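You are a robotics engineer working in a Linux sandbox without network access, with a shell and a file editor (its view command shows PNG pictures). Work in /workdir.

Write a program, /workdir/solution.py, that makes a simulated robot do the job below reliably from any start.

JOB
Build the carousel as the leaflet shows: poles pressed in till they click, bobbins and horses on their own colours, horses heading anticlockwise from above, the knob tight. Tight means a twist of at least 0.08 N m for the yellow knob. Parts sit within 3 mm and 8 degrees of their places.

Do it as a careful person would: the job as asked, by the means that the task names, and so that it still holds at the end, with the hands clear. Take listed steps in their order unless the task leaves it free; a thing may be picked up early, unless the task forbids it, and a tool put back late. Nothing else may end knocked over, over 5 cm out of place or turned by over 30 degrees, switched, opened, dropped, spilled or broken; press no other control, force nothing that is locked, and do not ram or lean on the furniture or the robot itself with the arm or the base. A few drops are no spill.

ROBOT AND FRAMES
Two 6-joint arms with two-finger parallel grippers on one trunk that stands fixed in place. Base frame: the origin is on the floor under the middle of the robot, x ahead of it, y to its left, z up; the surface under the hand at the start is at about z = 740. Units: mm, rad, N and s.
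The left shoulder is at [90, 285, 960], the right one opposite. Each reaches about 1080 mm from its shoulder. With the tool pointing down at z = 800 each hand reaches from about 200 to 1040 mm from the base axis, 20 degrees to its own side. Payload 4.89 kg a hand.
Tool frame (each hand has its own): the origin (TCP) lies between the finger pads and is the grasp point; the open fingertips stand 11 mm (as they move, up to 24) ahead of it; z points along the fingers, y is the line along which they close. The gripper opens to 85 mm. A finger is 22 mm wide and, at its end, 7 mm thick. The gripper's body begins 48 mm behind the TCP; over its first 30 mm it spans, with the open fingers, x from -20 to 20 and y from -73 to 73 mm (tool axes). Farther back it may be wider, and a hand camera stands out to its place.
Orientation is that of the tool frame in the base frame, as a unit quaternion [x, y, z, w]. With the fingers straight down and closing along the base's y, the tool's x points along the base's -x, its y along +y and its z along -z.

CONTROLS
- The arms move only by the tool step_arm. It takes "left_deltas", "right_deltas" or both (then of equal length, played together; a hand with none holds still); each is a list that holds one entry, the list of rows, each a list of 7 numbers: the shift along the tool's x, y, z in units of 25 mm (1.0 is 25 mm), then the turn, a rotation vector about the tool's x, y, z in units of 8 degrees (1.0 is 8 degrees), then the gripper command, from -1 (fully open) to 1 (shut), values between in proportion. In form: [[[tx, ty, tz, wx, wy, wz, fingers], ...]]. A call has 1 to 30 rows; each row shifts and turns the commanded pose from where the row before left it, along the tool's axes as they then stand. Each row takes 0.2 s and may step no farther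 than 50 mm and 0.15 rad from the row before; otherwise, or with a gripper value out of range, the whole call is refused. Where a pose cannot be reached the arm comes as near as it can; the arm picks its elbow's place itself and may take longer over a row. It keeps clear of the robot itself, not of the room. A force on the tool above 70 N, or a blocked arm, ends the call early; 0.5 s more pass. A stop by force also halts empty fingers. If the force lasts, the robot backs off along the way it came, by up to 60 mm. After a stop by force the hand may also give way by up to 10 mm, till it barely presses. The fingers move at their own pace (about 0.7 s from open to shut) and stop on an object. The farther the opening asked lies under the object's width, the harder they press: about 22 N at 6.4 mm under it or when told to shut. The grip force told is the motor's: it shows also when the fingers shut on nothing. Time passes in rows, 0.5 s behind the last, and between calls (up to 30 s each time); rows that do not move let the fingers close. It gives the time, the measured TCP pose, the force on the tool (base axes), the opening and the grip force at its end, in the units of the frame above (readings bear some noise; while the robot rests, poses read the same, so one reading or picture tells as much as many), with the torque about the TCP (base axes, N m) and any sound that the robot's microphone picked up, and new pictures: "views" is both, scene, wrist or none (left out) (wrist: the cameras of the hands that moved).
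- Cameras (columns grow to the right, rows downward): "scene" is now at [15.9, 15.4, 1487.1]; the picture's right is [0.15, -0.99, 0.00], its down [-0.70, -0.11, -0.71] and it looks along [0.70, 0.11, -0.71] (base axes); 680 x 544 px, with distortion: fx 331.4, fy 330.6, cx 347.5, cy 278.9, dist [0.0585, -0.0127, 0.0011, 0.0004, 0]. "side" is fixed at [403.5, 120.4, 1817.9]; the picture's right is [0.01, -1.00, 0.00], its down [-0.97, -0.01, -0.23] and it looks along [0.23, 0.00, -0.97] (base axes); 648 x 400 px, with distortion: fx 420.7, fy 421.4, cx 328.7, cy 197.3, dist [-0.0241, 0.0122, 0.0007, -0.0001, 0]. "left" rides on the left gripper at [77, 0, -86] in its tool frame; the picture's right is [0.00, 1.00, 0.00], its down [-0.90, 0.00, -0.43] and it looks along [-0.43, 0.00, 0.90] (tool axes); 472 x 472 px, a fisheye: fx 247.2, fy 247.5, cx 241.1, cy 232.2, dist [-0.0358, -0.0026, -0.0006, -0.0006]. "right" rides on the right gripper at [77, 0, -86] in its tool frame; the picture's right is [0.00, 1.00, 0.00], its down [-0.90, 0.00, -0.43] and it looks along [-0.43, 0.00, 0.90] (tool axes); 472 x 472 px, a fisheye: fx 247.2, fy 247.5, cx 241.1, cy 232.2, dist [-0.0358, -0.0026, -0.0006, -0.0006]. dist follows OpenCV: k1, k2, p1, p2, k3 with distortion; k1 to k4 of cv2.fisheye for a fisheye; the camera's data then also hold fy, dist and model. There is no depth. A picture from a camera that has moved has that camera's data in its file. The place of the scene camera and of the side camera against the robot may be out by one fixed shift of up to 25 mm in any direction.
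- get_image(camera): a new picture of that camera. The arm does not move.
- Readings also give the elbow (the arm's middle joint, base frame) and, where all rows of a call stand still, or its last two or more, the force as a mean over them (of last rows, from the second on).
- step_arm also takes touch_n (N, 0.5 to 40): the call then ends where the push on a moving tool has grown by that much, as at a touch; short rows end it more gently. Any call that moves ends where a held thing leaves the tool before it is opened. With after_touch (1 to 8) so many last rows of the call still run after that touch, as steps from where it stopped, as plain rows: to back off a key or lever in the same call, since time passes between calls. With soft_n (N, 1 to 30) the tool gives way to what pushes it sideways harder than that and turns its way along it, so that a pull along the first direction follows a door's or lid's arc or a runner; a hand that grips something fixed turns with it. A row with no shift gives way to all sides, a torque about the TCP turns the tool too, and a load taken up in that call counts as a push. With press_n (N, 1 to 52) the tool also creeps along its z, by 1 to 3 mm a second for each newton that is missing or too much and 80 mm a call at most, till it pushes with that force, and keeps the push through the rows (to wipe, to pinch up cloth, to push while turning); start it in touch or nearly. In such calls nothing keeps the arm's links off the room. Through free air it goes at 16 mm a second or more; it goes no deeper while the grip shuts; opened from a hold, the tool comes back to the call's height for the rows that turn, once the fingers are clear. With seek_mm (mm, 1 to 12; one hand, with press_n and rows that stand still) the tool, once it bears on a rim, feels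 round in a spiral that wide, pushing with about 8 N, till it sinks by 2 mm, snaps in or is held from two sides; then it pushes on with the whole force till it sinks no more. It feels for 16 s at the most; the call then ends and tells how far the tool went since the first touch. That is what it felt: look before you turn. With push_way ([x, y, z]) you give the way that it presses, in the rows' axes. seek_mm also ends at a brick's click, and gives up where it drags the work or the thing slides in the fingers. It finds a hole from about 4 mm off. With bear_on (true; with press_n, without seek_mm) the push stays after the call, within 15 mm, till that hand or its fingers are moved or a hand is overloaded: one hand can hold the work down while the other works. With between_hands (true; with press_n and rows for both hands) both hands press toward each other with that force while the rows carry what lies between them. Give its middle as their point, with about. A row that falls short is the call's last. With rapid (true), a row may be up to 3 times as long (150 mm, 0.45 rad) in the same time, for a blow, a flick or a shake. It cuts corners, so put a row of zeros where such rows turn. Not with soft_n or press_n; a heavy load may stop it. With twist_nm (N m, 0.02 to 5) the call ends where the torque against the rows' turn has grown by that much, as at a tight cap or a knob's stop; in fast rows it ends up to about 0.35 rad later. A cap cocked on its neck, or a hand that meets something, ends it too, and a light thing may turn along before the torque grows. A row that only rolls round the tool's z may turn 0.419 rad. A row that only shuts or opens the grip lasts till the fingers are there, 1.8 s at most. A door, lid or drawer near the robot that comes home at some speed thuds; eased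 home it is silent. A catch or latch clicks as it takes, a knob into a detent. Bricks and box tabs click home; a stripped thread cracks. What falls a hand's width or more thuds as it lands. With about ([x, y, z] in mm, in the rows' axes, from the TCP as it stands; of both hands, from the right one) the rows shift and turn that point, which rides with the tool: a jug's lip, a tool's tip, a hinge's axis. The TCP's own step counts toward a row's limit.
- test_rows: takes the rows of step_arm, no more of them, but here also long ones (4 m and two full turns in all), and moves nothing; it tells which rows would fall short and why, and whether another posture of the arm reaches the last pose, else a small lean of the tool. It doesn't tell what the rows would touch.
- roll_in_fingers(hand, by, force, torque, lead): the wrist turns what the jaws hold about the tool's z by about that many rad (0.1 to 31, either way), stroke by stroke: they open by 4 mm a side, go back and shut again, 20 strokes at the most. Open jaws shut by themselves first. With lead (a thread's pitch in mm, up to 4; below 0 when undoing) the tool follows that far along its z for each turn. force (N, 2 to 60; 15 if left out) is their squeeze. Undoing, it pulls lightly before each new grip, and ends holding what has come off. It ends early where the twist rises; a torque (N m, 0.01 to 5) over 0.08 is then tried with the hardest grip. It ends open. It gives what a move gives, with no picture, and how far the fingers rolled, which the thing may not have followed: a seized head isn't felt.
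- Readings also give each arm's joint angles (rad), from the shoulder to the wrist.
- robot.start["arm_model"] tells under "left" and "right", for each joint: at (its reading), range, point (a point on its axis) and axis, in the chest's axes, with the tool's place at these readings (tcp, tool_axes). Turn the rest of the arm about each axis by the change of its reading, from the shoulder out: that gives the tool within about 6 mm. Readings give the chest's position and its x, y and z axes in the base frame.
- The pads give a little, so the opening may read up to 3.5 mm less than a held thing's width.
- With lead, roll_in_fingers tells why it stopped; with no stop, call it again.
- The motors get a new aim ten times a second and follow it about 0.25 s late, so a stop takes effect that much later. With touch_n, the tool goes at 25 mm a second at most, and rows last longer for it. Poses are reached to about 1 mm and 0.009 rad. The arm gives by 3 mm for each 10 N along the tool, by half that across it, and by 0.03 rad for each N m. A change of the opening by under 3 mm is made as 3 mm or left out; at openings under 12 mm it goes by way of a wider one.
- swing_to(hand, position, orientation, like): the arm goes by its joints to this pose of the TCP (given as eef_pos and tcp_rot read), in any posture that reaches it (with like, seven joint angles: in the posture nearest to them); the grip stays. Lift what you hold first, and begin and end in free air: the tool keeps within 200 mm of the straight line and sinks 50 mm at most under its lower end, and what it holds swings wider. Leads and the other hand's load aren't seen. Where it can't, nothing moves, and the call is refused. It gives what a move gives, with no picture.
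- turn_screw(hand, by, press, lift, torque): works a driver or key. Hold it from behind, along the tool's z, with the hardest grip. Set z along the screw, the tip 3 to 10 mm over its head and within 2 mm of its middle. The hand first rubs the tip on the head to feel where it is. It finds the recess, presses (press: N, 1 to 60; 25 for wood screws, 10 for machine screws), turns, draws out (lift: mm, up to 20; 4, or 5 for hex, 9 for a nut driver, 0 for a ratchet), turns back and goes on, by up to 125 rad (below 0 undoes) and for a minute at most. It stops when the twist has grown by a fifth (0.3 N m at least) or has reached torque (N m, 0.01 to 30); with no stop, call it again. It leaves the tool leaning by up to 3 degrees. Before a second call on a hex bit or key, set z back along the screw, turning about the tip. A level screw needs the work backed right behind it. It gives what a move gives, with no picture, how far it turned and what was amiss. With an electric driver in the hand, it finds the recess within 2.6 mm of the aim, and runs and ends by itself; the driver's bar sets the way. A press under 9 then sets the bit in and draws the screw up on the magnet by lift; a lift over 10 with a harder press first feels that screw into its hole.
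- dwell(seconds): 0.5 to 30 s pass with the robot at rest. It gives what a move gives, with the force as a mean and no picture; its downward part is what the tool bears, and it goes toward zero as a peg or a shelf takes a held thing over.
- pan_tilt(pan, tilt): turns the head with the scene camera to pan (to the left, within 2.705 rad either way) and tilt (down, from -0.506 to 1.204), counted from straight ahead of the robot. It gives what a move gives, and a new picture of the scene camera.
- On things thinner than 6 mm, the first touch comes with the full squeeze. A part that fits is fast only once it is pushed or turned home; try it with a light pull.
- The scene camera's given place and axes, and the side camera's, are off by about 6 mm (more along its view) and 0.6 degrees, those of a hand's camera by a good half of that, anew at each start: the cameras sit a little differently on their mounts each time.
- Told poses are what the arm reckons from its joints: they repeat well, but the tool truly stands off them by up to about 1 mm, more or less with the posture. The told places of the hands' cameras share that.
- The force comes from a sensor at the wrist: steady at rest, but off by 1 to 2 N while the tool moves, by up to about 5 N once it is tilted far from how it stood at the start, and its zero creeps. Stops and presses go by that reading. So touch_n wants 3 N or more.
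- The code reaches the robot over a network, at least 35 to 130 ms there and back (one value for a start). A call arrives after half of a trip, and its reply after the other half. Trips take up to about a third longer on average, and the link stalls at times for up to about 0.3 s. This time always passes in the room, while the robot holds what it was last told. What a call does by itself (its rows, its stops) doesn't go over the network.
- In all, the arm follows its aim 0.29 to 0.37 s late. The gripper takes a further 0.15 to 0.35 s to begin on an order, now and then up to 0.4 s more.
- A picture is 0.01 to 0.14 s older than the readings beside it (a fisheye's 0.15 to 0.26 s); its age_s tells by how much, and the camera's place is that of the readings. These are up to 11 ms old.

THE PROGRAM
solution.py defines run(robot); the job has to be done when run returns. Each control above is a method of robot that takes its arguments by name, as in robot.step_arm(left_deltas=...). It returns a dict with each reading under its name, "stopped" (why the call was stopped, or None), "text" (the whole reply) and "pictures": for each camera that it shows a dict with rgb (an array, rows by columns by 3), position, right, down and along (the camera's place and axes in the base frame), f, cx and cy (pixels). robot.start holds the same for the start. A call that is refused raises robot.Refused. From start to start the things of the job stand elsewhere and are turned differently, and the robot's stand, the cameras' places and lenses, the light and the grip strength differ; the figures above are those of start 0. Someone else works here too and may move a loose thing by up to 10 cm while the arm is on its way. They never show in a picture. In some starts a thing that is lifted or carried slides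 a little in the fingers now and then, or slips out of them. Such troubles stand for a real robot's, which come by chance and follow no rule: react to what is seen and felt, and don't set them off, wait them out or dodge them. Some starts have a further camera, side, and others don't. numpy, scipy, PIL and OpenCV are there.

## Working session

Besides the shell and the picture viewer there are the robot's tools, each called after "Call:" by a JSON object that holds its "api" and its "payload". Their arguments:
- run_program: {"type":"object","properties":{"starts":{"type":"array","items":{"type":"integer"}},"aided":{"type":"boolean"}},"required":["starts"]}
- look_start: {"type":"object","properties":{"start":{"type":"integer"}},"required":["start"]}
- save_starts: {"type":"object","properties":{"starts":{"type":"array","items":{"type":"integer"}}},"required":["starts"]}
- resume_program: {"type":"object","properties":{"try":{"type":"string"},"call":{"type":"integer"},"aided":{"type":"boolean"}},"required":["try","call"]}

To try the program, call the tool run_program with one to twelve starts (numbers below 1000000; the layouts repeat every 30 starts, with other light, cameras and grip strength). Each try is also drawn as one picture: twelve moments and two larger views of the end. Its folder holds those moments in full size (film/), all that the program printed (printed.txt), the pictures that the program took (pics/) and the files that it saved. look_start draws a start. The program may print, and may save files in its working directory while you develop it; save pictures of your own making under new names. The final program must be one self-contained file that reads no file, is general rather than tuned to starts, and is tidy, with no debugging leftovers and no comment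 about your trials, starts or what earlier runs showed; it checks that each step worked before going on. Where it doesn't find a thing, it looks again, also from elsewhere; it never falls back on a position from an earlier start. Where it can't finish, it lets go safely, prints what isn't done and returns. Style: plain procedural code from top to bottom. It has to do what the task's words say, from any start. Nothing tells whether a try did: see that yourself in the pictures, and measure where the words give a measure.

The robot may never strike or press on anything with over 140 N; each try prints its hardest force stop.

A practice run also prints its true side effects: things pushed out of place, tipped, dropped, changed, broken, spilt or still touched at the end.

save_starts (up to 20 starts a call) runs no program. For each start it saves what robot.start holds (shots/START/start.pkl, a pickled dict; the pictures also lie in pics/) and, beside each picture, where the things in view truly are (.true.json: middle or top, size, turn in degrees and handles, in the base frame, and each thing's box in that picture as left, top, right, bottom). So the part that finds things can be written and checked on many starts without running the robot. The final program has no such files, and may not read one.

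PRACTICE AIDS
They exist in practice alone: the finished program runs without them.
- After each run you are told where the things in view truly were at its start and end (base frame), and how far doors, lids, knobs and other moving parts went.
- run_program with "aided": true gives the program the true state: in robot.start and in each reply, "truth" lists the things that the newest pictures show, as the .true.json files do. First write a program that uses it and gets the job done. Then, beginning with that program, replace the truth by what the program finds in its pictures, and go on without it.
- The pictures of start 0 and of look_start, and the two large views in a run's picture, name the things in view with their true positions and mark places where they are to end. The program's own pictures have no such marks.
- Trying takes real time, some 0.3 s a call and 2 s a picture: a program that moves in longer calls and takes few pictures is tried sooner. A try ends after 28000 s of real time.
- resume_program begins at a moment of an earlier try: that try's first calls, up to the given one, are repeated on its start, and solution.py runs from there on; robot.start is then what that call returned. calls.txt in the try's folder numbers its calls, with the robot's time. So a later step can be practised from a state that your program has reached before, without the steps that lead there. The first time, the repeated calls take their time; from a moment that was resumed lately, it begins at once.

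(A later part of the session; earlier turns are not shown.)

```bash
cd /workdir && cat dev/hooks.py; cat mk.sh lg.sh pr.sh ed.py; ls runs | tail -30
```

```text
# ======== development hooks (not part of the final program)
import builtins, pickle, time, os, sys, traceback
np.set_printoptions(precision=1, suppress=True, linewidth=200)
DEV = dict(n=0, truth={}, t0=time.time())
def log(*a):
    with open('log.txt', 'a') as f: builtins.print(*a, file=f)
def _truth(r):
    T = r.get('truth')
    if T:
        T = T['things'] if isinstance(T, dict) else T
        DEV['truth'] = T
def terr(t):
    c = [x for x in DEV['truth'] if t['name'] in x['name']]
    if not c: return ''
    x = min(c, key=lambda x: norm(middle(t) - x['centre']))
    if t['kind'] == 'pole' and norm(middle(t) - x['centre']) > 25: return ''
    return 'TRUE-err %s tilt %s' % (middle(t) - x['centre'], x['tilt']) + (' yaw %.1f' % wrap(heading(t['pose']) - x['yaw']) if t['kind'] == 'horse' else '')
class Spy:
    def __init__(s, r): s.r = r; s.Refused = r.Refused; s.start = r.start
    def __getattr__(s, name):
        def f(**k):
            r = getattr(s.r, name)(**k); DEV['n'] += 1
            if name == 'get_image':
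                _truth(r); return r
            if name == 'dwell' and 'sound' not in r['text']: return r
            h = k.get('hand') or ('left' if 'left_deltas' in k else 'right')
            who = [x.name for x in traceback.extract_stack() if x.name not in ('f', 'g', 'command', 'play')][-2:]
            o = {a: b for a, b in k.items() if 'deltas' not in a}
            extra = [l for l in r['text'].split('\n') if not l.startswith(('time_s', 'left_', 'right_', 'chest', 'head pan', 'truth')) and 'joints allow' not in l]
            extra = [l.replace(': the force on the tool changed by as much as was asked', ' TOUCH').replace("; the commanded pose now lies on the row's line, as far along as the tool got", '') for l in extra]
            log('#%d t%.0f' % (DEV['n'], r['time_s']), '/'.join(who), h[0], len(k.get(h + '_deltas', [[]])[0]), o or '', np.array(r[h + '_eef_pos']), 'F', np.array(r[h + '_ft_force']), 'Mz %.3f' % r[h + '_moment'][2], 'w', r[h + '_width'], 'g', r[h + '_finger_force'], ' | '.join(extra)[:400])
            return r
        return f
def wrapfn(name, after=None, before=None):
    orig = globals()[name]
    def g(*a, **k):
        b = before(*a, **k) if before else None
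        t = time.time(); r = orig(*a, **k); DEV['dt'] = time.time() - t
        if after: after(r, b, *a, **k)
        return r
    globals()[name] = g
def _fit_after(r, b, things, pictures, spread, frame=None, **k):
    t = things[0]; d = t['pose'] @ inv(b)
    log('   fit' + ('F' if 'focus' in k else ''), t['name'], t['state'], len(things), 'pics', [p.get('id') for p in pictures], 'share %.2f' % r, 'moved', middle(t) - apply(b, t['shape']['middle']), turn_vector(d), 'at', t['pose'][:3, 3], 'lean %.1f' % lean(t['pose']), terr(t))
wrapfn('fit', _fit_after, lambda things, *a, **k: things[0]['pose'].copy())
def light(t): return {k: (v.copy() if isinstance(v, np.ndarray) else v) for k, v in t.items() if k != 'shape'}
def _prep_after(r, b, camera, raw, blockers):
    r['id'] = DEV['n']; os.makedirs('snap', exist_ok=True)
    pickle.dump(dict(camera=camera, raw=raw, readings={k: v for k, v in STATE['readings'].items() if k != 'pictures'}, things=[light(t) for t in THINGS], truth=DEV['truth'],
                     state={k: v for k, v in STATE.items() if k not in ('robot', 'readings', 'overview')}), open('snap/%d.pkl' % DEV['n'], 'wb'))
wrapfn('prepare', _prep_after)
wrapfn('search', lambda r, b, t, *a, **k: log('   search', t['name'], '%.2f' % r[0], r[1][:3, 3], 'lean %.0f' % lean(r[1]), terr(dict(t, pose=r[1])), 'dt %.1f' % DEV['dt']))
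wrapfn('calibrate', lambda r, b, c, *a: log('   calib', c, STATE['mount'][c][:3, 3], turn_vector(STATE['mount'][c]) * 10, 'dt %.1f' % DEV['dt']))
wrapfn('choose_grip', lambda r, b, t, *a, **k: log('   grip', t['name'], a, r and (r['hand'], 'tilt %.0f' % (180 - lean(r['hold'])), 'gap', r['gap'], 'merit %.1f' % r['merit'], 'roll %.0f' % posture(r['hand'], r['pose'] @ r['hold'])['roll']), 'dt %.1f' % DEV['dt']))
wrapfn('route', lambda r, b, *a: DEV['dt'] > 1.5 and log('   route', r and len(r), 'dt %.1f' % DEV['dt']))
def _install_before(t):
    log('=====', t['name'], 'call', DEV['n'], 'real %.0f' % (time.time() - DEV['t0']))
    pickle.dump(dict(things=[light(t) for t in THINGS], state={k: v for k, v in STATE.items() if k not in ('robot', 'readings', 'overview')}), open('snap/state%d.pkl' % DEV['n'], 'wb'))
wrapfn('install', None, _install_before)
_print = print
def print(*a):
    log('PRINT', *a)
    if not a[0].startswith('Trying'): _print(*a)
def restore(d):
    STATE.update(d['state'])
    list_things()
    for t, l in zip(THINGS, d['things']):
        t.update(l)
        if t.get('done'): t['fast'] = True
        if 'sockets' in t: t['shape'] = turntable_shape(t['sockets'])
    STATE.update(d['state'])
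_run = run
def run(robot):
    spy = Spy(robot)
    try:
        if RESUME:
            restore(pickle.load(open('/workdir/runs/%s/snap/state%d.pkl' % RESUME, 'rb'))); DEV['n'] = RESUME[1]
            os.makedirs('snap', exist_ok=True)
            STATE.update(robot=spy); command('dwell', seconds=0.5); build(); [withdraw(h) for h in SIDE]
        else:
            _run(spy)
    except Exception:
        log('CRASH', traceback.format_exc()); _print('CRASH', traceback.format_exc()[-150:])
    finally:
        log('END real %.0f cpu %.0f' % (time.time() - DEV['t0'], time.process_time()))
#!/bin/bash
# mk.sh [final | dev [run call]]
cd /workdir
cat src/[1-9]_*.py > solution.py
if [ "$1" != final ]; then
  if [ -n "$2" ]; then echo "RESUME=('$2',$3)" >> solution.py; else echo "RESUME=None" >> solution.py; fi
  cat dev/hooks.py >> solution.py
  [ -f dev/extra.py ] && cat dev/extra.py >> solution.py
fi
python3 -m py_compile solution.py
#!/bin/bash
# lg.sh run from to
sed -n "$2,$3p" /workdir/runs/$1*/log.txt | sed -e 's/\(left\|right\) joints allow[^]]*\]//' -e 's/: the force on the tool changed.*got/ TOUCH/' | grep -v "travel/move" | cut -c1-${W:-260}
#!/bin/bash
for d in /workdir/runs/$1*; do echo "-- $(basename $d)"; grep -n "PRINT\|CRASH\|END" $d/log.txt | sed 's/PRINT \(Trying again: \)\?//' | cut -c1-${W:-130}; done
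def sub(f,a,b):
    s=open(f).read(); assert s.count(a)==1,(f,a,s.count(a)); open(f,'w').write(s.replace(a,b))
B,V,M,S=['/workdir/src/'+n for n in ('1_base.py','2_vision.py','3_motion.py','4_skills.py')]
020_start4
020_start6
020_start7
020_start8
021_start10
021_start19
021_start3
021_start5
021_start7
021_start9
022_start38
022_start42
022_start44
022_start45
022_start46
022_start47
022_start48
022_start50
022_start52
022_start53
023_start38
023_start41
023_start46
023_start50
023_start53
023_start54
023_start56
023_start57
023_start58
023_start59
```

```bash
cd /workdir && n=$(grep -n "===== knob" runs/023_start38/log.txt | head -1 | cut -d: -f1); W=230 ./lg.sh 023_start38 $n $((n+75))
```

```text
===== knob call 714 real 1414
   grip knob (True,) None dt 1.1
   grip knob (False,) ('left', 'tilt 0', 'gap', 20, 'merit 14.9', 'roll -7') dt 0.8
#716 t1456 pick/set_fingers l 2  [ 380.4  679.6 1076.7] F [ 0.   0.7 -0.4] Mz 0.000 w 50.0 g 0.1 
   fit knob loose 1 pics [719] share 1.00 moved [-0.5 -0.1  0. ] [ 0. -0.  0.] at [704.5 362.2 740. ] lean 0.0 
   fit knob loose 1 pics [719] share 1.00 moved [-0.5 -0.1  0. ] [ 0. -0.  0.] at [704.5 362.2 740. ] lean 0.0 
   fit knob loose 1 pics [719, 722] share 0.97 moved [-0.   0.1  0.3] [ 0.  -0.   0.8] at [704.5 362.3 740.3] lean 0.0 
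#723 t1467 pick/settle l 3  [704.1 361.7 794.6] F [-0.4  0.5 -0.3] Mz -0.010 w 50.0 g 0.1 
#724 t1468 pick/settle l 2  [704.1 363.1 794.7] F [ 0.   0.4 -0.5] Mz -0.010 w 50.0 g 0.0 
#725 t1471 pick/lower l 7 {'touch_n': 5} [704.8 362.9 770.4] F [-0.1  0.3 -0.5] Mz 0.010 w 50.0 g 0.0 
#726 t1472 pick/settle l 2  [704.6 361.6 770.4] F [-0.4  0.6 -0.5] Mz -0.010 w 50.0 g 0.1 
#727 t1473 pick/set_fingers l 2  [704.6 361.6 770.3] F [-0.4  0.5 -0.9] Mz 0.000 w 29.6 g 45.3 
#729 t1476 rise/move l 4  [704.7 361.8 786. ] F [-0.4  0.4 -0.8] Mz -0.010 w 29.6 g 44.5 
   grip knob (True,) ('right', 'tilt 0', 'gap', 20, 'merit 32.3', 'roll -5') dt 1.4
   fit knob held 1 pics [732] share 1.00 moved [ 0.4 -0.3  0.1] [ 0.1 -0.5 -0. ] at [596.7 199.2 760.4] lean 0.5 
#733 t1484 set_down/settle l 3  [595.2 200.5 785.1] F [ 0.   0.4 -1.2] Mz 0.000 w 29.6 g 44.5 
#734 t1485 set_down/settle l 2  [595.3 199.7 784.1] F [-0.1  0.4 -0.4] Mz 0.000 w 29.6 g 45.2 
#735 t1490 set_down/lower l 30 {'touch_n': 3.5} [595.4 199.6 770.1] F [-0.6  0.5  0.2] Mz -0.010 w 29.6 g 44.5 stopped in row 21 (left hand) TOUCH
#737 t1492 release/set_fingers l 2  [595.4 199.6 770.1] F [ 0.   0.8 -0.3] Mz -0.020 w 38.4 g 0.1 
#738 t1494 rise/move l 4  [594.9 199.5 815. ] F [-0.2  0.2 -1. ] Mz -0.010 w 38.4 g 0.0 
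   grip knob (True,) ('right', 'tilt 0', 'gap', 20, 'merit 32.3', 'roll -5') dt 1.3
#740 t1502 pick/set_fingers r 2  [ 381.4 -680.4 1080.7] F [ 0.2 -0.4 -0.2] Mz 0.000 w 50.0 g 0.2 
   fit knob loose 1 pics [744] share 1.00 moved [-1.4 -0.  -0. ] [-0.  -0.  -0.7] at [594.6 200.  740. ] lean 0.0 
   fit knob loose 1 pics [744] share 1.00 moved [ 0.4 -1.  -0. ] [-0.   0.  -0.7] at [594.6 200.  740. ] lean 0.0 
   fit knob loose 1 pics [744, 747] share 1.00 moved [0.  0.  0.6] [-0.  -0.   0.4] at [594.7 200.  740.6] lean 0.0 
#748 t1517 pick/settle r 3  [594.8 199.7 795.2] F [ 0.5 -0.3  0. ] Mz 0.000 w 50.0 g 0.0 
#749 t1519 pick/lower r 7 {'touch_n': 5} [595.1 199.7 769.8] F [ 0.3 -0.3 -0.2] Mz 0.010 w 50.0 g 0.1 
#750 t1521 pick/set_fingers r 2  [595.  199.7 769.9] F [ 0.2 -0.5  0.1] Mz 0.010 w 30.0 g 44.3 
#752 t1523 rise/move r 4  [594.7 199.8 786.1] F [ 0.7 -0.9 -0.6] Mz -0.010 w 30.0 g 44.7 
   route 36 dt 1.5
   fit knob held 1 pics [756] share 1.00 moved [-0.3  0.2  0.2] [ 0.  0. -0.] at [709.2 -74.9 986.6] lean 0.3 
   fit turntable mounted 19 pics [756] share 0.97 moved [0.  0.1 0.3] [-0. -0.  0.] at [785.1 -89.5 759.8] lean 0.0 
   fitF turntable mounted 19 pics [756] share 0.70 moved [-0.2 -0.1  0.5] [ 0. -0.  0.] at [784.9 -89.5 760.3] lean 0.0 
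   fit knob held 1 pics [759] share 1.00 moved [ 0.3 -0.  -0.1] [ 0.1  0.4 -0. ] at [784.8 -89.3 976.1] lean 0.6 
   fit turntable mounted 19 pics [756, 759] share 0.97 moved [0.1 0.1 0.4] [-0. -0. -0.] at [785.  -89.5 759.9] lean 0.0 
   fitF turntable mounted 19 pics [756, 759] share 0.58 moved [-0.1 -0.   0.5] [-0. -0.  0.] at [784.9 -89.5 760.4] lean 0.0 
#761 t1541 feel_down/lower r 3 {'touch_n': 5.0} [784.9 -89.4 999.8] F [ 0.4 -0.5 -0.7] Mz 0.000 w 30.0 g 45.1 
#762 t1542 feel_down/settle r 2  [785.  -89.6 999.1] F [ 0.5 -0.4 -0.5] Mz 0.010 w 30.0 g 44.7 
#763 t1543 feel_down/settle r 2  [785.1 -89.6 999.1] F [ 0.2 -0.4 -0.5] Mz 0.000 w 30.0 g 45.2 
#764 t1546 feel_down/lower r 10 {'touch_n': 4} [784.6 -89.8 993.4] F [ 0.  -0.8 -0.5] Mz -0.010 w 30.0 g 45.2 stopped in row 10 (right hand) TOUCH
#766 t1547 mount/feel_down r 1  [784.2 -90.3 991.1] F [-1.5 -2.3 -1.2] Mz 0.010 w 30.0 g 45.0 
#769 t1556 mount/start_thread r 28 {'press_n': 4, 'twist_nm': 0.15} [784.6 -90.5 989.8] F [-1.2 -3.6  3.2] Mz 0.020 w 30.0 g 44.3 
#771 t1559 rise/move r 8  [784.7 -90.2 989.9] F [ 0.3 -2.7 -3.8] Mz 0.030 w 30.0 g 44.7 
#773 t1562 rise/move r 4  [ 785.5  -90.  1007.8] F [  0.6  -0.2 -11.4] Mz -0.020 w 30.0 g 44.7 
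   grip knob (True,) ('right', 'tilt 0', 'gap', 20, 'merit 32.4', 'roll -3') dt 1.6
PRINT Trying again: the right arm was stopped: stopped in row 19 (right hand): the force on the tool passed its limit at 94 N (the readings are from after the stop); the commanded pose is now the measured one.
===== knob call 775 real 1570
   fit knob held 1 pics [779] share 0.60 moved [ 0.  -0.1 -0.1] [0.  0.2 0. ] at [708.9 -76.5 984.5] lean 0.8 
   fit knob held 1 pics [779] share 0.60 moved [ 0.  -0.1 -0.1] [0.  0.2 0. ] at [708.9 -76.5 984.5] lean 0.8 
   fit knob held 1 pics [779] share 0.66 moved [ 4. -1. -6.] [ 0.7  3.5 -0.1] at [702.3 -75.4 982.6] lean 40.2 
   fit knob held 1 pics [779] share 0.56 moved [ 4.9 -0.8 -5.9] [-0.3 -1.8 -0. ] at [700.8 -74.8 977. ] lean 34.8 
   fit knob held 1 pics [779] share 0.43 moved [ 5.4 -1.2 -6.5] [-0.6 -2.9 -0. ] at [698.  -74.6 971.4] lean 33.7 
   fit knob held 1 pics [779] share 0.26 moved [ 5.3 -1.  -6.2] [-0.9 -5.  -0.1] at [706.8 -76.1 980.3] lean 25.5 
   fit knob held 1 pics [779] share 0.27 moved [ 5.8 -1.  -5.7] [-0.9 -4.8 -0. ] at [704.3 -75.4 975.6] lean 25.8 
   fit knob held 1 pics [779] share 0.46 moved [ 5.2 -1.3 -5.7] [-0.8 -4.   0. ] at [700.6 -75.2 970.5] lean 26.5 
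   fit knob held 1 pics [779] share 0.51 moved [ 5.7 -1.1 -5. ] [ 0.1  0.3 -0.1] at [707.6 -76.3 981.2] lean 24.9 
   fit knob held 1 pics [779] share 0.43 moved [ 5.7 -1.1 -4.4] [-0.3 -1.3  0. ] at [705.6 -75.9 976.1] lean 23.3 
   fit knob held 1 pics [779] share 0.60 moved [ 3.5 -0.8 -4.6] [0.8 4.6 0. ] at [699.8 -74.8 971.1] lean 29.3 
   fit knob held 1 pics [779] share 0.31 moved [ 3.9 -0.2 -3.7] [ 1.5  8.  -0.1] at [705.8 -75.3 982.6] lean 26.8 
   fit knob held 1 pics [779] share 0.40 moved [ 2.6  0.6 -2.7] [1.  5.1 0. ] at [703.3 -74.3 977.5] lean 23.8 
   fit knob held 1 pics [779] share 0.38 moved [ 0.7 -0.8 -1.5] [-0.   0.2  0. ] at [700.7 -75.6 972.6] lean 18.8 
   fit knob held 1 pics [779] share 0.61 moved [ 0.6  0.3 -3.9] [-0.6 -3.1 -0.1] at [706.8 -75.6 981. ] lean 9.4 
```

```bash
cd /workdir && for d in runs/022* runs/023*; do echo "-- $d"; grep -A0 "start_thread\|tighten" $d/log.txt | cut -c1-210; grep -B1 -A1 "mount/start_thread" $d/log.txt | grep "rise/move" | cut -c1-150; done | head -130
```

```text
-- runs/022_start38
#967 t1833 mount/start_thread r 28 {'press_n': 4, 'twist_nm': 0.15} [784.1 -89.6 991.1] F [ 1.1 -1.   3.9] Mz 0.050 w 30.0 g 44.4 
--
#971 t1839 mount/start_thread r 1  [784.2 -89.6 991. ] F [ 0.  -0.4  3.5] Mz 0.050 w 30.0 g 44.8 
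#972 t1905 mount/tighten r 0 {'hand': 'right', 'by': 31, 'force': 20, 'torque': 0.15, 'lead': 1.25} [784.7 -89.3 988.8] F [ 0.2 -0.4 -0.3] Mz 0.030 w 44.4 g 0.2 fingers rolled: 15.533 | strokes: 6
#973 t1970 mount/tighten r 0 {'hand': 'right', 'by': 31, 'force': 20, 'torque': 0.15, 'lead': 1.25} [784.3 -88.9 986.5] F [-0.1  0.1 -0.2] Mz 0.040 w 44.4 g 0.1 fingers rolled: 15.708 | strokes: 6
#974 t1994 mount/tighten r 0 {'hand': 'right', 'by': 31, 'force': 20, 'torque': 0.15, 'lead': 1.25} [784.2 -89.2 986.6] F [ 0.1 -0.1  0.1] Mz 0.040 w 43.6 g 0.0 fingers rolled: 0.681 | strokes: 2 | stopped: the
#969 t1836 rise/move r 8  [784.2 -89.6 991.1] F [ 0.  -0.4 -8.5] Mz 0.060 w 30.0 g 44.8 
-- runs/022_start42
#719 t1520 mount/start_thread l 28 {'press_n': 4, 'twist_nm': 0.15} [708.8  11.1 987.9] F [-3.4 -1.8  4.2] Mz 0.020 w 29.7 g 43.5 
--
#723 t1525 mount/start_thread l 1  [708.7  12.  988. ] F [-2.1 -0.2 -2.1] Mz 0.010 w 29.7 g 44.5 
#724 t1589 mount/tighten l 0 {'hand': 'left', 'by': 31, 'force': 20, 'torque': 0.15, 'lead': 1.25} [709.8  12.4 985.4] F [-0.2 -0.3  0.3] Mz 0.020 w 44.9 g 0.1 fingers rolled: 15.708 | strokes: 6
#725 t1654 mount/tighten l 0 {'hand': 'left', 'by': 31, 'force': 20, 'torque': 0.15, 'lead': 1.25} [708.2  12.1 982.8] F [ 0.  -0.4 -0.1] Mz 0.020 w 44.6 g 0.0 fingers rolled: 15.708 | strokes: 6
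#726 t1678 mount/tighten l 0 {'hand': 'left', 'by': 31, 'force': 20, 'torque': 0.15, 'lead': 1.25} [709.2  12.1 983.3] F [ 0.1 -0.1  0.2] Mz 0.010 w 44.6 g 0.1 fingers rolled: 0.663 | strokes: 2 | stopped: the 
#721 t1523 rise/move l 8  [708.8  11.9 988.2] F [-0.3 -1.6 -9.4] Mz 0.010 w 29.7 g 43.0 
-- runs/022_start44
#788 t1639 mount/start_thread r 28 {'press_n': 4, 'twist_nm': 0.15} [ 804.2 -103.   990.2] F [-1.2 -0.2  2.7] Mz 0.000 w 30.0 g 25.3 
--
#792 t1644 mount/start_thread r 1  [ 804.4 -103.   990.3] F [-0.7 -0.4  0.9] Mz 0.010 w 30.0 g 24.8 
#793 t1708 mount/tighten r 0 {'hand': 'right', 'by': 31, 'force': 20, 'torque': 0.15, 'lead': 1.25} [ 803.8 -102.9  988.1] F [ 0.2 -0.3 -0.6] Mz 0.010 w 45.2 g 0.1 fingers rolled: 15.708 | strokes: 6
#794 t1771 mount/tighten r 0 {'hand': 'right', 'by': 31, 'force': 20, 'torque': 0.15, 'lead': 1.25} [ 803.7 -102.8  984.4] F [ 0.1 -0.2 -0.6] Mz 0.000 w 44.9 g 0.0 fingers rolled: 15.708 | strokes: 6
#795 t1795 mount/tighten r 0 {'hand': 'right', 'by': 31, 'force': 20, 'torque': 0.15, 'lead': 1.25} [ 804.  -103.1  984.3] F [ 0.1 -0.4 -0.9] Mz 0.000 w 44.9 g 0.0 fingers rolled: 1.082 | strokes: 3 | stopped: 
#790 t1642 rise/move r 8  [ 804.4 -103.   990.3] F [ 0.   0.8 -6. ] Mz 0.010 w 30.0 g 24.9 
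-- runs/022_start45
#671 t1439 mount/start_thread l 29 {'press_n': 4, 'twist_nm': 0.15} [736.8 -32.2 989.6] F [3.8 0.8 4.2] Mz 0.020 w 29.6 g 37.0 
--
#675 t1445 mount/start_thread l 1  [736.7 -32.5 989.7] F [ 3.7  1.1 -1.6] Mz 0.030 w 29.6 g 36.7 
#676 t1509 mount/tighten l 0 {'hand': 'left', 'by': 31, 'force': 20, 'torque': 0.15, 'lead': 1.25} [735.5 -32.3 987.3] F [ 0.6 -0.5  0.6] Mz 0.000 w 44.1 g 0.1 fingers rolled: 15.533 | strokes: 6
#677 t1574 mount/tighten l 0 {'hand': 'left', 'by': 31, 'force': 20, 'torque': 0.15, 'lead': 1.25} [736.8 -32.4 985.6] F [ 1.7 -0.4 -0.2] Mz 0.000 w 44.1 g 0.1 fingers rolled: 15.708 | strokes: 6
#678 t1598 mount/tighten l 0 {'hand': 'left', 'by': 31, 'force': 20, 'torque': 0.15, 'lead': 1.25} [735.6 -32.3 985.3] F [ 1.4 -0.3  0.2] Mz 0.000 w 44.1 g 0.0 fingers rolled: 0.663 | strokes: 2 | stopped: the 
#673 t1443 rise/move l 8  [736.7 -32.5 989.7] F [ 1.6  1.5 -6.4] Mz 0.000 w 29.6 g 36.5 
-- runs/022_start46
#770 t1548 mount/start_thread l 28 {'press_n': 4, 'twist_nm': 0.15} [ 697.6 -100.3  989.3] F [2.5 2.2 2. ] Mz 0.010 w 29.5 g 42.8 
--
#774 t1553 mount/start_thread l 1  [ 697.  -100.6  989.3] F [ 0.1  3.6 -0.6] Mz -0.030 w 29.5 g 42.9 
#775 t1615 mount/tighten l 0 {'hand': 'left', 'by': 31, 'force': 20, 'torque': 0.15, 'lead': 1.25} [ 696.4 -100.1  986.8] F [ 0.2  0.4 -0.1] Mz -0.020 w 44.4 g 0.1 fingers rolled: 15.708 | strokes: 6
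#776 t1678 mount/tighten l 0 {'hand': 'left', 'by': 31, 'force': 20, 'torque': 0.15, 'lead': 1.25} [ 696.3 -100.2  983.9] F [0.2 0.4 0.2] Mz -0.010 w 44.0 g 0.1 fingers rolled: 15.533 | strokes: 6
#777 t1702 mount/tighten l 0 {'hand': 'left', 'by': 31, 'force': 20, 'torque': 0.15, 'lead': 1.25} [ 696.2 -100.   983.8] F [ 0.8  0.6 -0.2] Mz 0.000 w 43.5 g 0.1 fingers rolled: 1.187 | strokes: 3 | stopped: t
#772 t1551 rise/move l 7  [ 697.  -100.8  989.4] F [ 2.2  2.  -4.2] Mz -0.020 w 29.5 g 42.8 
-- runs/022_start47
#705 t1497 mount/start_thread l 27 {'press_n': 4, 'twist_nm': 0.15} [753.2 -58.4 989.1] F [-3.2 -1.7  2.6] Mz 0.040 w 29.6 g 37.7 
--
#709 t1502 mount/start_thread l 1  [753.4 -57.9 989.2] F [-4.8  1.   1.5] Mz 0.040 w 29.6 g 38.0 
#710 t1565 mount/tighten l 0 {'hand': 'left', 'by': 31, 'force': 20, 'torque': 0.15, 'lead': 1.25} [754.4 -57.5 985.6] F [-1.2 -0.4 -0.2] Mz 0.000 w 44.1 g 0.0 fingers rolled: 15.708 | strokes: 6
#711 t1629 mount/tighten l 0 {'hand': 'left', 'by': 31, 'force': 20, 'torque': 0.15, 'lead': 1.25} [755.2 -57.5 983.3] F [-0.9 -0.2 -0.4] Mz 0.000 w 44.1 g 0.1 fingers rolled: 15.708 | strokes: 6
#712 t1652 mount/tighten l 0 {'hand': 'left', 'by': 31, 'force': 20, 'torque': 0.15, 'lead': 1.25} [753.9 -57.6 983.5] F [-0.8  0.   0. ] Mz 0.020 w 44.1 g 0.1 fingers rolled: 0.681 | strokes: 2 | stopped: the 
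#707 t1500 rise/move l 7  [753.5 -58.1 989.2] F [-3.6 -1.7 -3.7] Mz 0.030 w 29.6 g 38.2 
-- runs/022_start48
#752 t1557 mount/start_thread r 28 {'press_n': 4, 'twist_nm': 0.15} [795.8 -94.4 989.9] F [0.7 2.4 3.5] Mz 0.030 w 29.5 g 23.9 
--
#756 t1562 mount/start_thread r 1  [795.8 -94.5 989.9] F [-0.4  2.6 -0.4] Mz 0.010 w 29.5 g 24.3 
#757 t1624 mount/tighten r 0 {'hand': 'right', 'by': 31, 'force': 20, 'torque': 0.15, 'lead': 1.25} [795.4 -94.6 987.8] F [ 0.4 -0.5 -0.5] Mz 0.010 w 44.4 g 0.1 fingers rolled: 15.533 | strokes: 6
#758 t1687 mount/tighten r 0 {'hand': 'right', 'by': 31, 'force': 20, 'torque': 0.15, 'lead': 1.25} [795.5 -94.4 984.4] F [ 0.1 -0.3 -0.3] Mz 0.030 w 44.4 g 0.0 fingers rolled: 15.708 | strokes: 6
#759 t1711 mount/tighten r 0 {'hand': 'right', 'by': 31, 'force': 20, 'torque': 0.15, 'lead': 1.25} [795.6 -94.2 984.1] F [ 0.3 -0.2 -0.4] Mz 0.010 w 44.4 g 0.1 fingers rolled: 1.379 | strokes: 3 | stopped: the
#754 t1560 rise/move r 8  [795.8 -94.4 989.9] F [ 0.8  0.7 -7. ] Mz 0.020 w 29.5 g 23.6 
-- runs/022_start50
#815 t1624 mount/start_thread l 29 {'press_n': 4, 'twist_nm': 0.15} [616.5   6.1 990.3] F [ 0.6 -0.2  3.3] Mz 0.030 w 29.6 g 27.7 
--
#819 t1629 mount/start_thread l 1  [616.6   6.1 990.4] F [-0.8  1.1 -0.1] Mz -0.010 w 29.6 g 27.6 
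#820 t1693 mount/tighten l 0 {'hand': 'left', 'by': 31, 'force': 20, 'torque': 0.15, 'lead': 1.25} [616.5   6.5 988.2] F [-1.1  0.3 -1.4] Mz 0.010 w 44.4 g 0.0 fingers rolled: 15.533 | strokes: 6
#821 t1758 mount/tighten l 0 {'hand': 'left', 'by': 31, 'force': 20, 'torque': 0.15, 'lead': 1.25} [616.7   6.6 986.1] F [-0.1  0.3 -1.7] Mz 0.010 w 44.4 g 0.0 fingers rolled: 15.708 | strokes: 6
#822 t1782 mount/tighten l 0 {'hand': 'left', 'by': 31, 'force': 20, 'torque': 0.15, 'lead': 1.25} [616.5   6.6 986.3] F [-0.1  0.7 -1.3] Mz 0.020 w 44.0 g 0.0 fingers rolled: 0.663 | strokes: 2 | stopped: the 
#817 t1627 rise/move l 7  [616.6   6.1 990.4] F [ 0.6  0.4 -9.5] Mz 0.000 w 29.6 g 27.9 
-- runs/022_start52
#665 t1510 mount/start_thread l 28 {'press_n': 4, 'twist_nm': 0.15} [625.   27.8 989.7] F [-2.1 -1.6  3.7] Mz 0.010 w 29.6 g 33.7 
--
#669 t1515 mount/start_thread l 1  [625.3  27.3 989.8] F [-1.8 -2.7 -3. ] Mz 0.000 w 29.6 g 33.9 
#670 t1581 mount/tighten l 0 {'hand': 'left', 'by': 31, 'force': 20, 'torque': 0.15, 'lead': 1.25} [624.9  27.3 988.2] F [-1.  -0.8 -0.8] Mz 0.000 w 44.1 g 0.0 fingers rolled: 15.708 | strokes: 6
#671 t1647 mount/tighten l 0 {'hand': 'left', 'by': 31, 'force': 20, 'torque': 0.15, 'lead': 1.25} [624.6  27.3 985.9] F [-1.  -1.  -0.6] Mz 0.000 w 44.1 g 0.0 fingers rolled: 15.708 | strokes: 6
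#672 t1672 mount/tighten l 0 {'hand': 'left', 'by': 31, 'force': 20, 'torque': 0.15, 'lead': 1.25} [624.5  27.1 985.8] F [-1.1 -0.9 -0.9] Mz 0.000 w 43.7 g 0.0 fingers rolled: 0.646 | strokes: 2 | stopped: the 
#667 t1513 rise/move l 8  [625.   27.9 989.8] F [ -1.4  -0.3 -12. ] Mz -0.010 w 29.6 g 33.9 
-- runs/022_start53
#824 t1659 mount/start_thread l 29 {'press_n': 4, 'twist_nm': 0.15} [755.9 -41.  987.8] F [-2.8  1.9  3.6] Mz 0.020 w 29.6 g 23.7 
--
#828 t1664 mount/start_thread l 1  [756.4 -41.1 987.9] F [-3.6  1.5  0.4] Mz 0.000 w 29.6 g 23.8 
#829 t1726 mount/tighten l 0 {'hand': 'left', 'by': 31, 'force': 20, 'torque': 0.15, 'lead': 1.25} [758.1 -41.  986. ] F [ 0.3 -0.6  0.4] Mz 0.010 w 44.4 g 0.0 fingers rolled: 15.533 | strokes: 6
#830 t1789 mount/tighten l 0 {'hand': 'left', 'by': 31, 'force': 20, 'torque': 0.15, 'lead': 1.25} [757.5 -41.3 982.9] F [0.2 0.6 0.3] Mz -0.010 w 44.4 g 0.1 fingers rolled: 15.708 | strokes: 6
#831 t1812 mount/tighten l 0 {'hand': 'left', 'by': 31, 'force': 20, 'torque': 0.15, 'lead': 1.25} [757.5 -41.5 982.6] F [ 0.1  1.  -0.8] Mz -0.010 w 44.0 g 0.1 fingers rolled: 0.681 | strokes: 2 | stopped: the
#826 t1662 rise/move l 7  [756.1 -41.  987.8] F [-2.   1.  -3.2] Mz -0.010 w 29.6 g 23.6 
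-- runs/023_start38
#769 t1556 mount/start_thread r 28 {'press_n': 4, 'twist_nm': 0.15} [784.6 -90.5 989.8] F [-1.2 -3.6  3.2] Mz 0.020 w 30.0 g 44.3 
#771 t1559 rise/move r 8  [784.7 -90.2 989.9] F [ 0.3 -2.7 -3.8] Mz 0.030 w 30.0 g 44.7 
-- runs/023_start41
#780 t1623 mount/start_thread l 28 {'press_n': 4, 'twist_nm': 0.15} [622.2 -36.5 986.9] F [-3.7  0.5  3.5] Mz 0.050 w 29.6 g 27.0 
--
#784 t1628 mount/start_thread l 1  [622.3 -36.5 986.9] F [-3.4  0.2  4. ] Mz 0.050 w 29.6 g 27.3 
#785 t1691 mount/tighten l 0 {'hand': 'left', 'by': 31, 'force': 20, 'torque': 0.15, 'lead': 1.25} [622.6 -36.4 983.9] F [ 0.5 -0.3 -0.2] Mz 0.030 w 44.1 g 0.1 fingers rolled: 15.708 | strokes: 6
#786 t1753 mount/tighten l 0 {'hand': 'left', 'by': 31, 'force': 20, 'torque': 0.15, 'lead': 1.25} [622.6 -36.3 980.8] F [ 0.6 -0.3 -1.5] Mz 0.030 w 44.1 g 0.2 fingers rolled: 15.708 | strokes: 6
#787 t1777 mount/tighten l 0 {'hand': 'left', 'by': 31, 'force': 20, 'torque': 0.15, 'lead': 1.25} [622.5 -36.6 981.8] F [ 0.4 -0.7 -0.7] Mz 0.050 w 44.1 g 0.1 fingers rolled: 1.082 | strokes: 3 | stopped: the 
#782 t1626 rise/move l 7  [622.3 -36.5 986.9] F [-2.5 -0.6 -4. ] Mz 0.040 w 29.6 g 26.7 
-- runs/023_start46
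#833 t1716 mount/start_thread l 27 {'press_n': 4, 'twist_nm': 0.15} [ 695.1 -100.3  990.2] F [-1.   3.2  3.3] Mz 0.010 w 30.0 g 42.8 
--
#837 t1721 mount/start_thread l 1  [ 695.9 -100.8  990.2] F [-1.1  2.1 -2.9] Mz -0.010 w 30.0 g 42.5 
#838 t1784 mount/tighten l 0 {'hand': 'left', 'by': 31, 'force': 20, 'torque': 0.15, 'lead': 1.25} [ 695.4 -100.4  987.3] F [ 0.1  0.  -0.2] Mz -0.010 w 44.8 g 0.0 fingers rolled: 15.708 | strokes: 6
#839 t1848 mount/tighten l 0 {'hand': 'left', 'by': 31, 'force': 20, 'torque': 0.15, 'lead': 1.25} [ 694.9 -100.9  983.5] F [-0.2  0.4 -0.8] Mz -0.010 w 44.4 g 0.1 fingers rolled: 15.708 | strokes: 6
#840 t1872 mount/tighten l 0 {'hand': 'left', 'by': 31, 'force': 20, 'torque': 0.15, 'lead': 1.25} [ 695.9 -100.6  983.9] F [ 0.3  0.7 -0.6] Mz -0.010 w 44.4 g 0.0 fingers rolled: 1.641 | strokes: 3 | stopped: 
#835 t1719 rise/move l 8  [ 695.5 -101.   990.4] F [  0.    1.1 -10.1] Mz -0.010 w 30.0 g 43.3 
-- runs/023_start50
-- runs/023_start53
#765 t1622 mount/start_thread l 29 {'press_n': 4, 'twist_nm': 0.15} [756.9 -40.4 989. ] F [-2.1  0.9  2.1] Mz 0.020 w 29.6 g 23.9 
--
#769 t1627 mount/start_thread l 1  [757.2 -40.6 989.1] F [-2.1  0.9 -3.8] Mz 0.000 w 29.6 g 24.0 
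#770 t1689 mount/tighten l 0 {'hand': 'left', 'by': 31, 'force': 20, 'torque': 0.15, 'lead': 1.25} [758.2 -40.5 986.2] F [ 0.  -0.4  0.3] Mz -0.020 w 44.4 g 0.1 fingers rolled: 15.533 | strokes: 6
#771 t1752 mount/tighten l 0 {'hand': 'left', 'by': 31, 'force': 20, 'torque': 0.15, 'lead': 1.25} [758.1 -40.7 982.6] F [ 0.3  0.1 -0.2] Mz 0.000 w 44.4 g 0.0 fingers rolled: 15.708 | strokes: 6
#772 t1774 mount/tighten l 0 {'hand': 'left', 'by': 31, 'force': 20, 'torque': 0.15, 'lead': 1.25} [757.9 -40.6 982.8] F [0.5 0.5 0.4] Mz -0.020 w 44.0 g 0.0 fingers rolled: 0.681 | strokes: 2 | stopped: the tw
#767 t1625 rise/move l 7  [757.4 -40.4 989.2] F [-0.9  0.2 -7.6] Mz 0.000 w 29.6 g 23.6 
-- runs/023_start54
#788 t1670 mount/start_thread l 27 {'press_n': 4, 'twist_nm': 0.15} [695.2  20.8 989.3] F [-1.4  0.8  2.5] Mz 0.000 w 29.6 g 36.6 
--
#792 t1676 mount/start_thread l 1  [695.2  20.7 989.3] F [-1.1  0.5  0.7] Mz -0.010 w 29.6 g 36.6 
#793 t1740 mount/tighten l 0 {'hand': 'left', 'by': 31, 'force': 20, 'torque': 0.15, 'lead': 1.25} [694.8  20.9 986.1] F [-0.1 -0.4  0.3] Mz -0.020 w 44.5 g 0.1 fingers rolled: 15.708 | strokes: 6
#794 t1804 mount/tighten l 0 {'hand': 'left', 'by': 31, 'force': 20, 'torque': 0.15, 'lead': 1.25} [694.8  21.1 983.2] F [ 0.2 -0.9  0.1] Mz -0.030 w 44.1 g 0.0 fingers rolled: 15.708 | strokes: 6
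#795 t1830 mount/tighten l 0 {'hand': 'left', 'by': 31, 'force': 20, 'torque': 0.15, 'lead': 1.25} [694.8  21.4 982.9] F [ 0.1 -0.2  0.4] Mz -0.030 w 44.1 g 0.1 fingers rolled: 1.588 | strokes: 3 | stopped: the
#790 t1674 rise/move l 7  [695.2  20.3 989.5] F [-0.1  0.5 -7.2] Mz 0.010 w 29.6 g 36.9 
-- runs/023_start56
#693 t1457 mount/start_thread l 29 {'press_n': 4, 'twist_nm': 0.15} [580.2 -85.2 989.7] F [-0.8  0.4  3. ] Mz 0.060 w 29.7 g 28.9 
--
#697 t1462 mount/start_thread l 1  [580.3 -85.2 989.6] F [-0.8  0.4  1. ] Mz 0.040 w 29.7 g 28.6 
#698 t1525 mount/tighten l 0 {'hand': 'left', 'by': 31, 'force': 20, 'torque': 0.15, 'lead': 1.25} [580.6 -85.2 986.6] F [-0.2  0.6 -0.4] Mz 0.030 w 44.1 g 0.1 fingers rolled: 15.533 | strokes: 6
#699 t1588 mount/tighten l 0 {'hand': 'left', 'by': 31, 'force': 20, 'torque': 0.15, 'lead': 1.25} [580.2 -85.5 984.5] F [-0.2  0.6 -0.4] Mz 0.030 w 44.1 g 0.0 fingers rolled: 15.708 | strokes: 6
#700 t1612 mount/tighten l 0 {'hand': 'left', 'by': 31, 'force': 20, 'torque': 0.15, 'lead': 1.25} [580.4 -85.4 984.6] F [-0.6  0.5 -0.6] Mz 0.040 w 44.1 g 0.1 fingers rolled: 0.698 | strokes: 2 | stopped: the 
#695 t1460 rise/move l 8  [580.2 -85.2 989.6] F [ 0.1  0.1 -6. ] Mz 0.060 w 29.7 g 28.6 
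-- runs/023_start57
#712 t1499 mount/start_thread l 29 {'press_n': 4, 'twist_nm': 0.15} [669.5  35.7 989.8] F [-0.2  3.   3.6] Mz 0.010 w 29.6 g 29.9 
--
#716 t1504 mount/start_thread l 1  [669.9  35.3 989.8] F [-0.2  2.4 -4.3] Mz -0.010 w 29.6 g 30.0 
#717 t1569 mount/tighten l 0 {'hand': 'left', 'by': 31, 'force': 20, 'torque': 0.15, 'lead': 1.25} [668.5  35.7 987.2] F [ 0.   0.  -0.5] Mz 0.000 w 44.5 g 0.0 fingers rolled: 15.533 | strokes: 6
#718 t1633 mount/tighten l 0 {'hand': 'left', 'by': 31, 'force': 20, 'torque': 0.15, 'lead': 1.25} [668.7  35.6 985.2] F [ 0.6  0.4 -0.1] Mz 0.000 w 44.5 g 0.0 fingers rolled: 15.708 | strokes: 6
```

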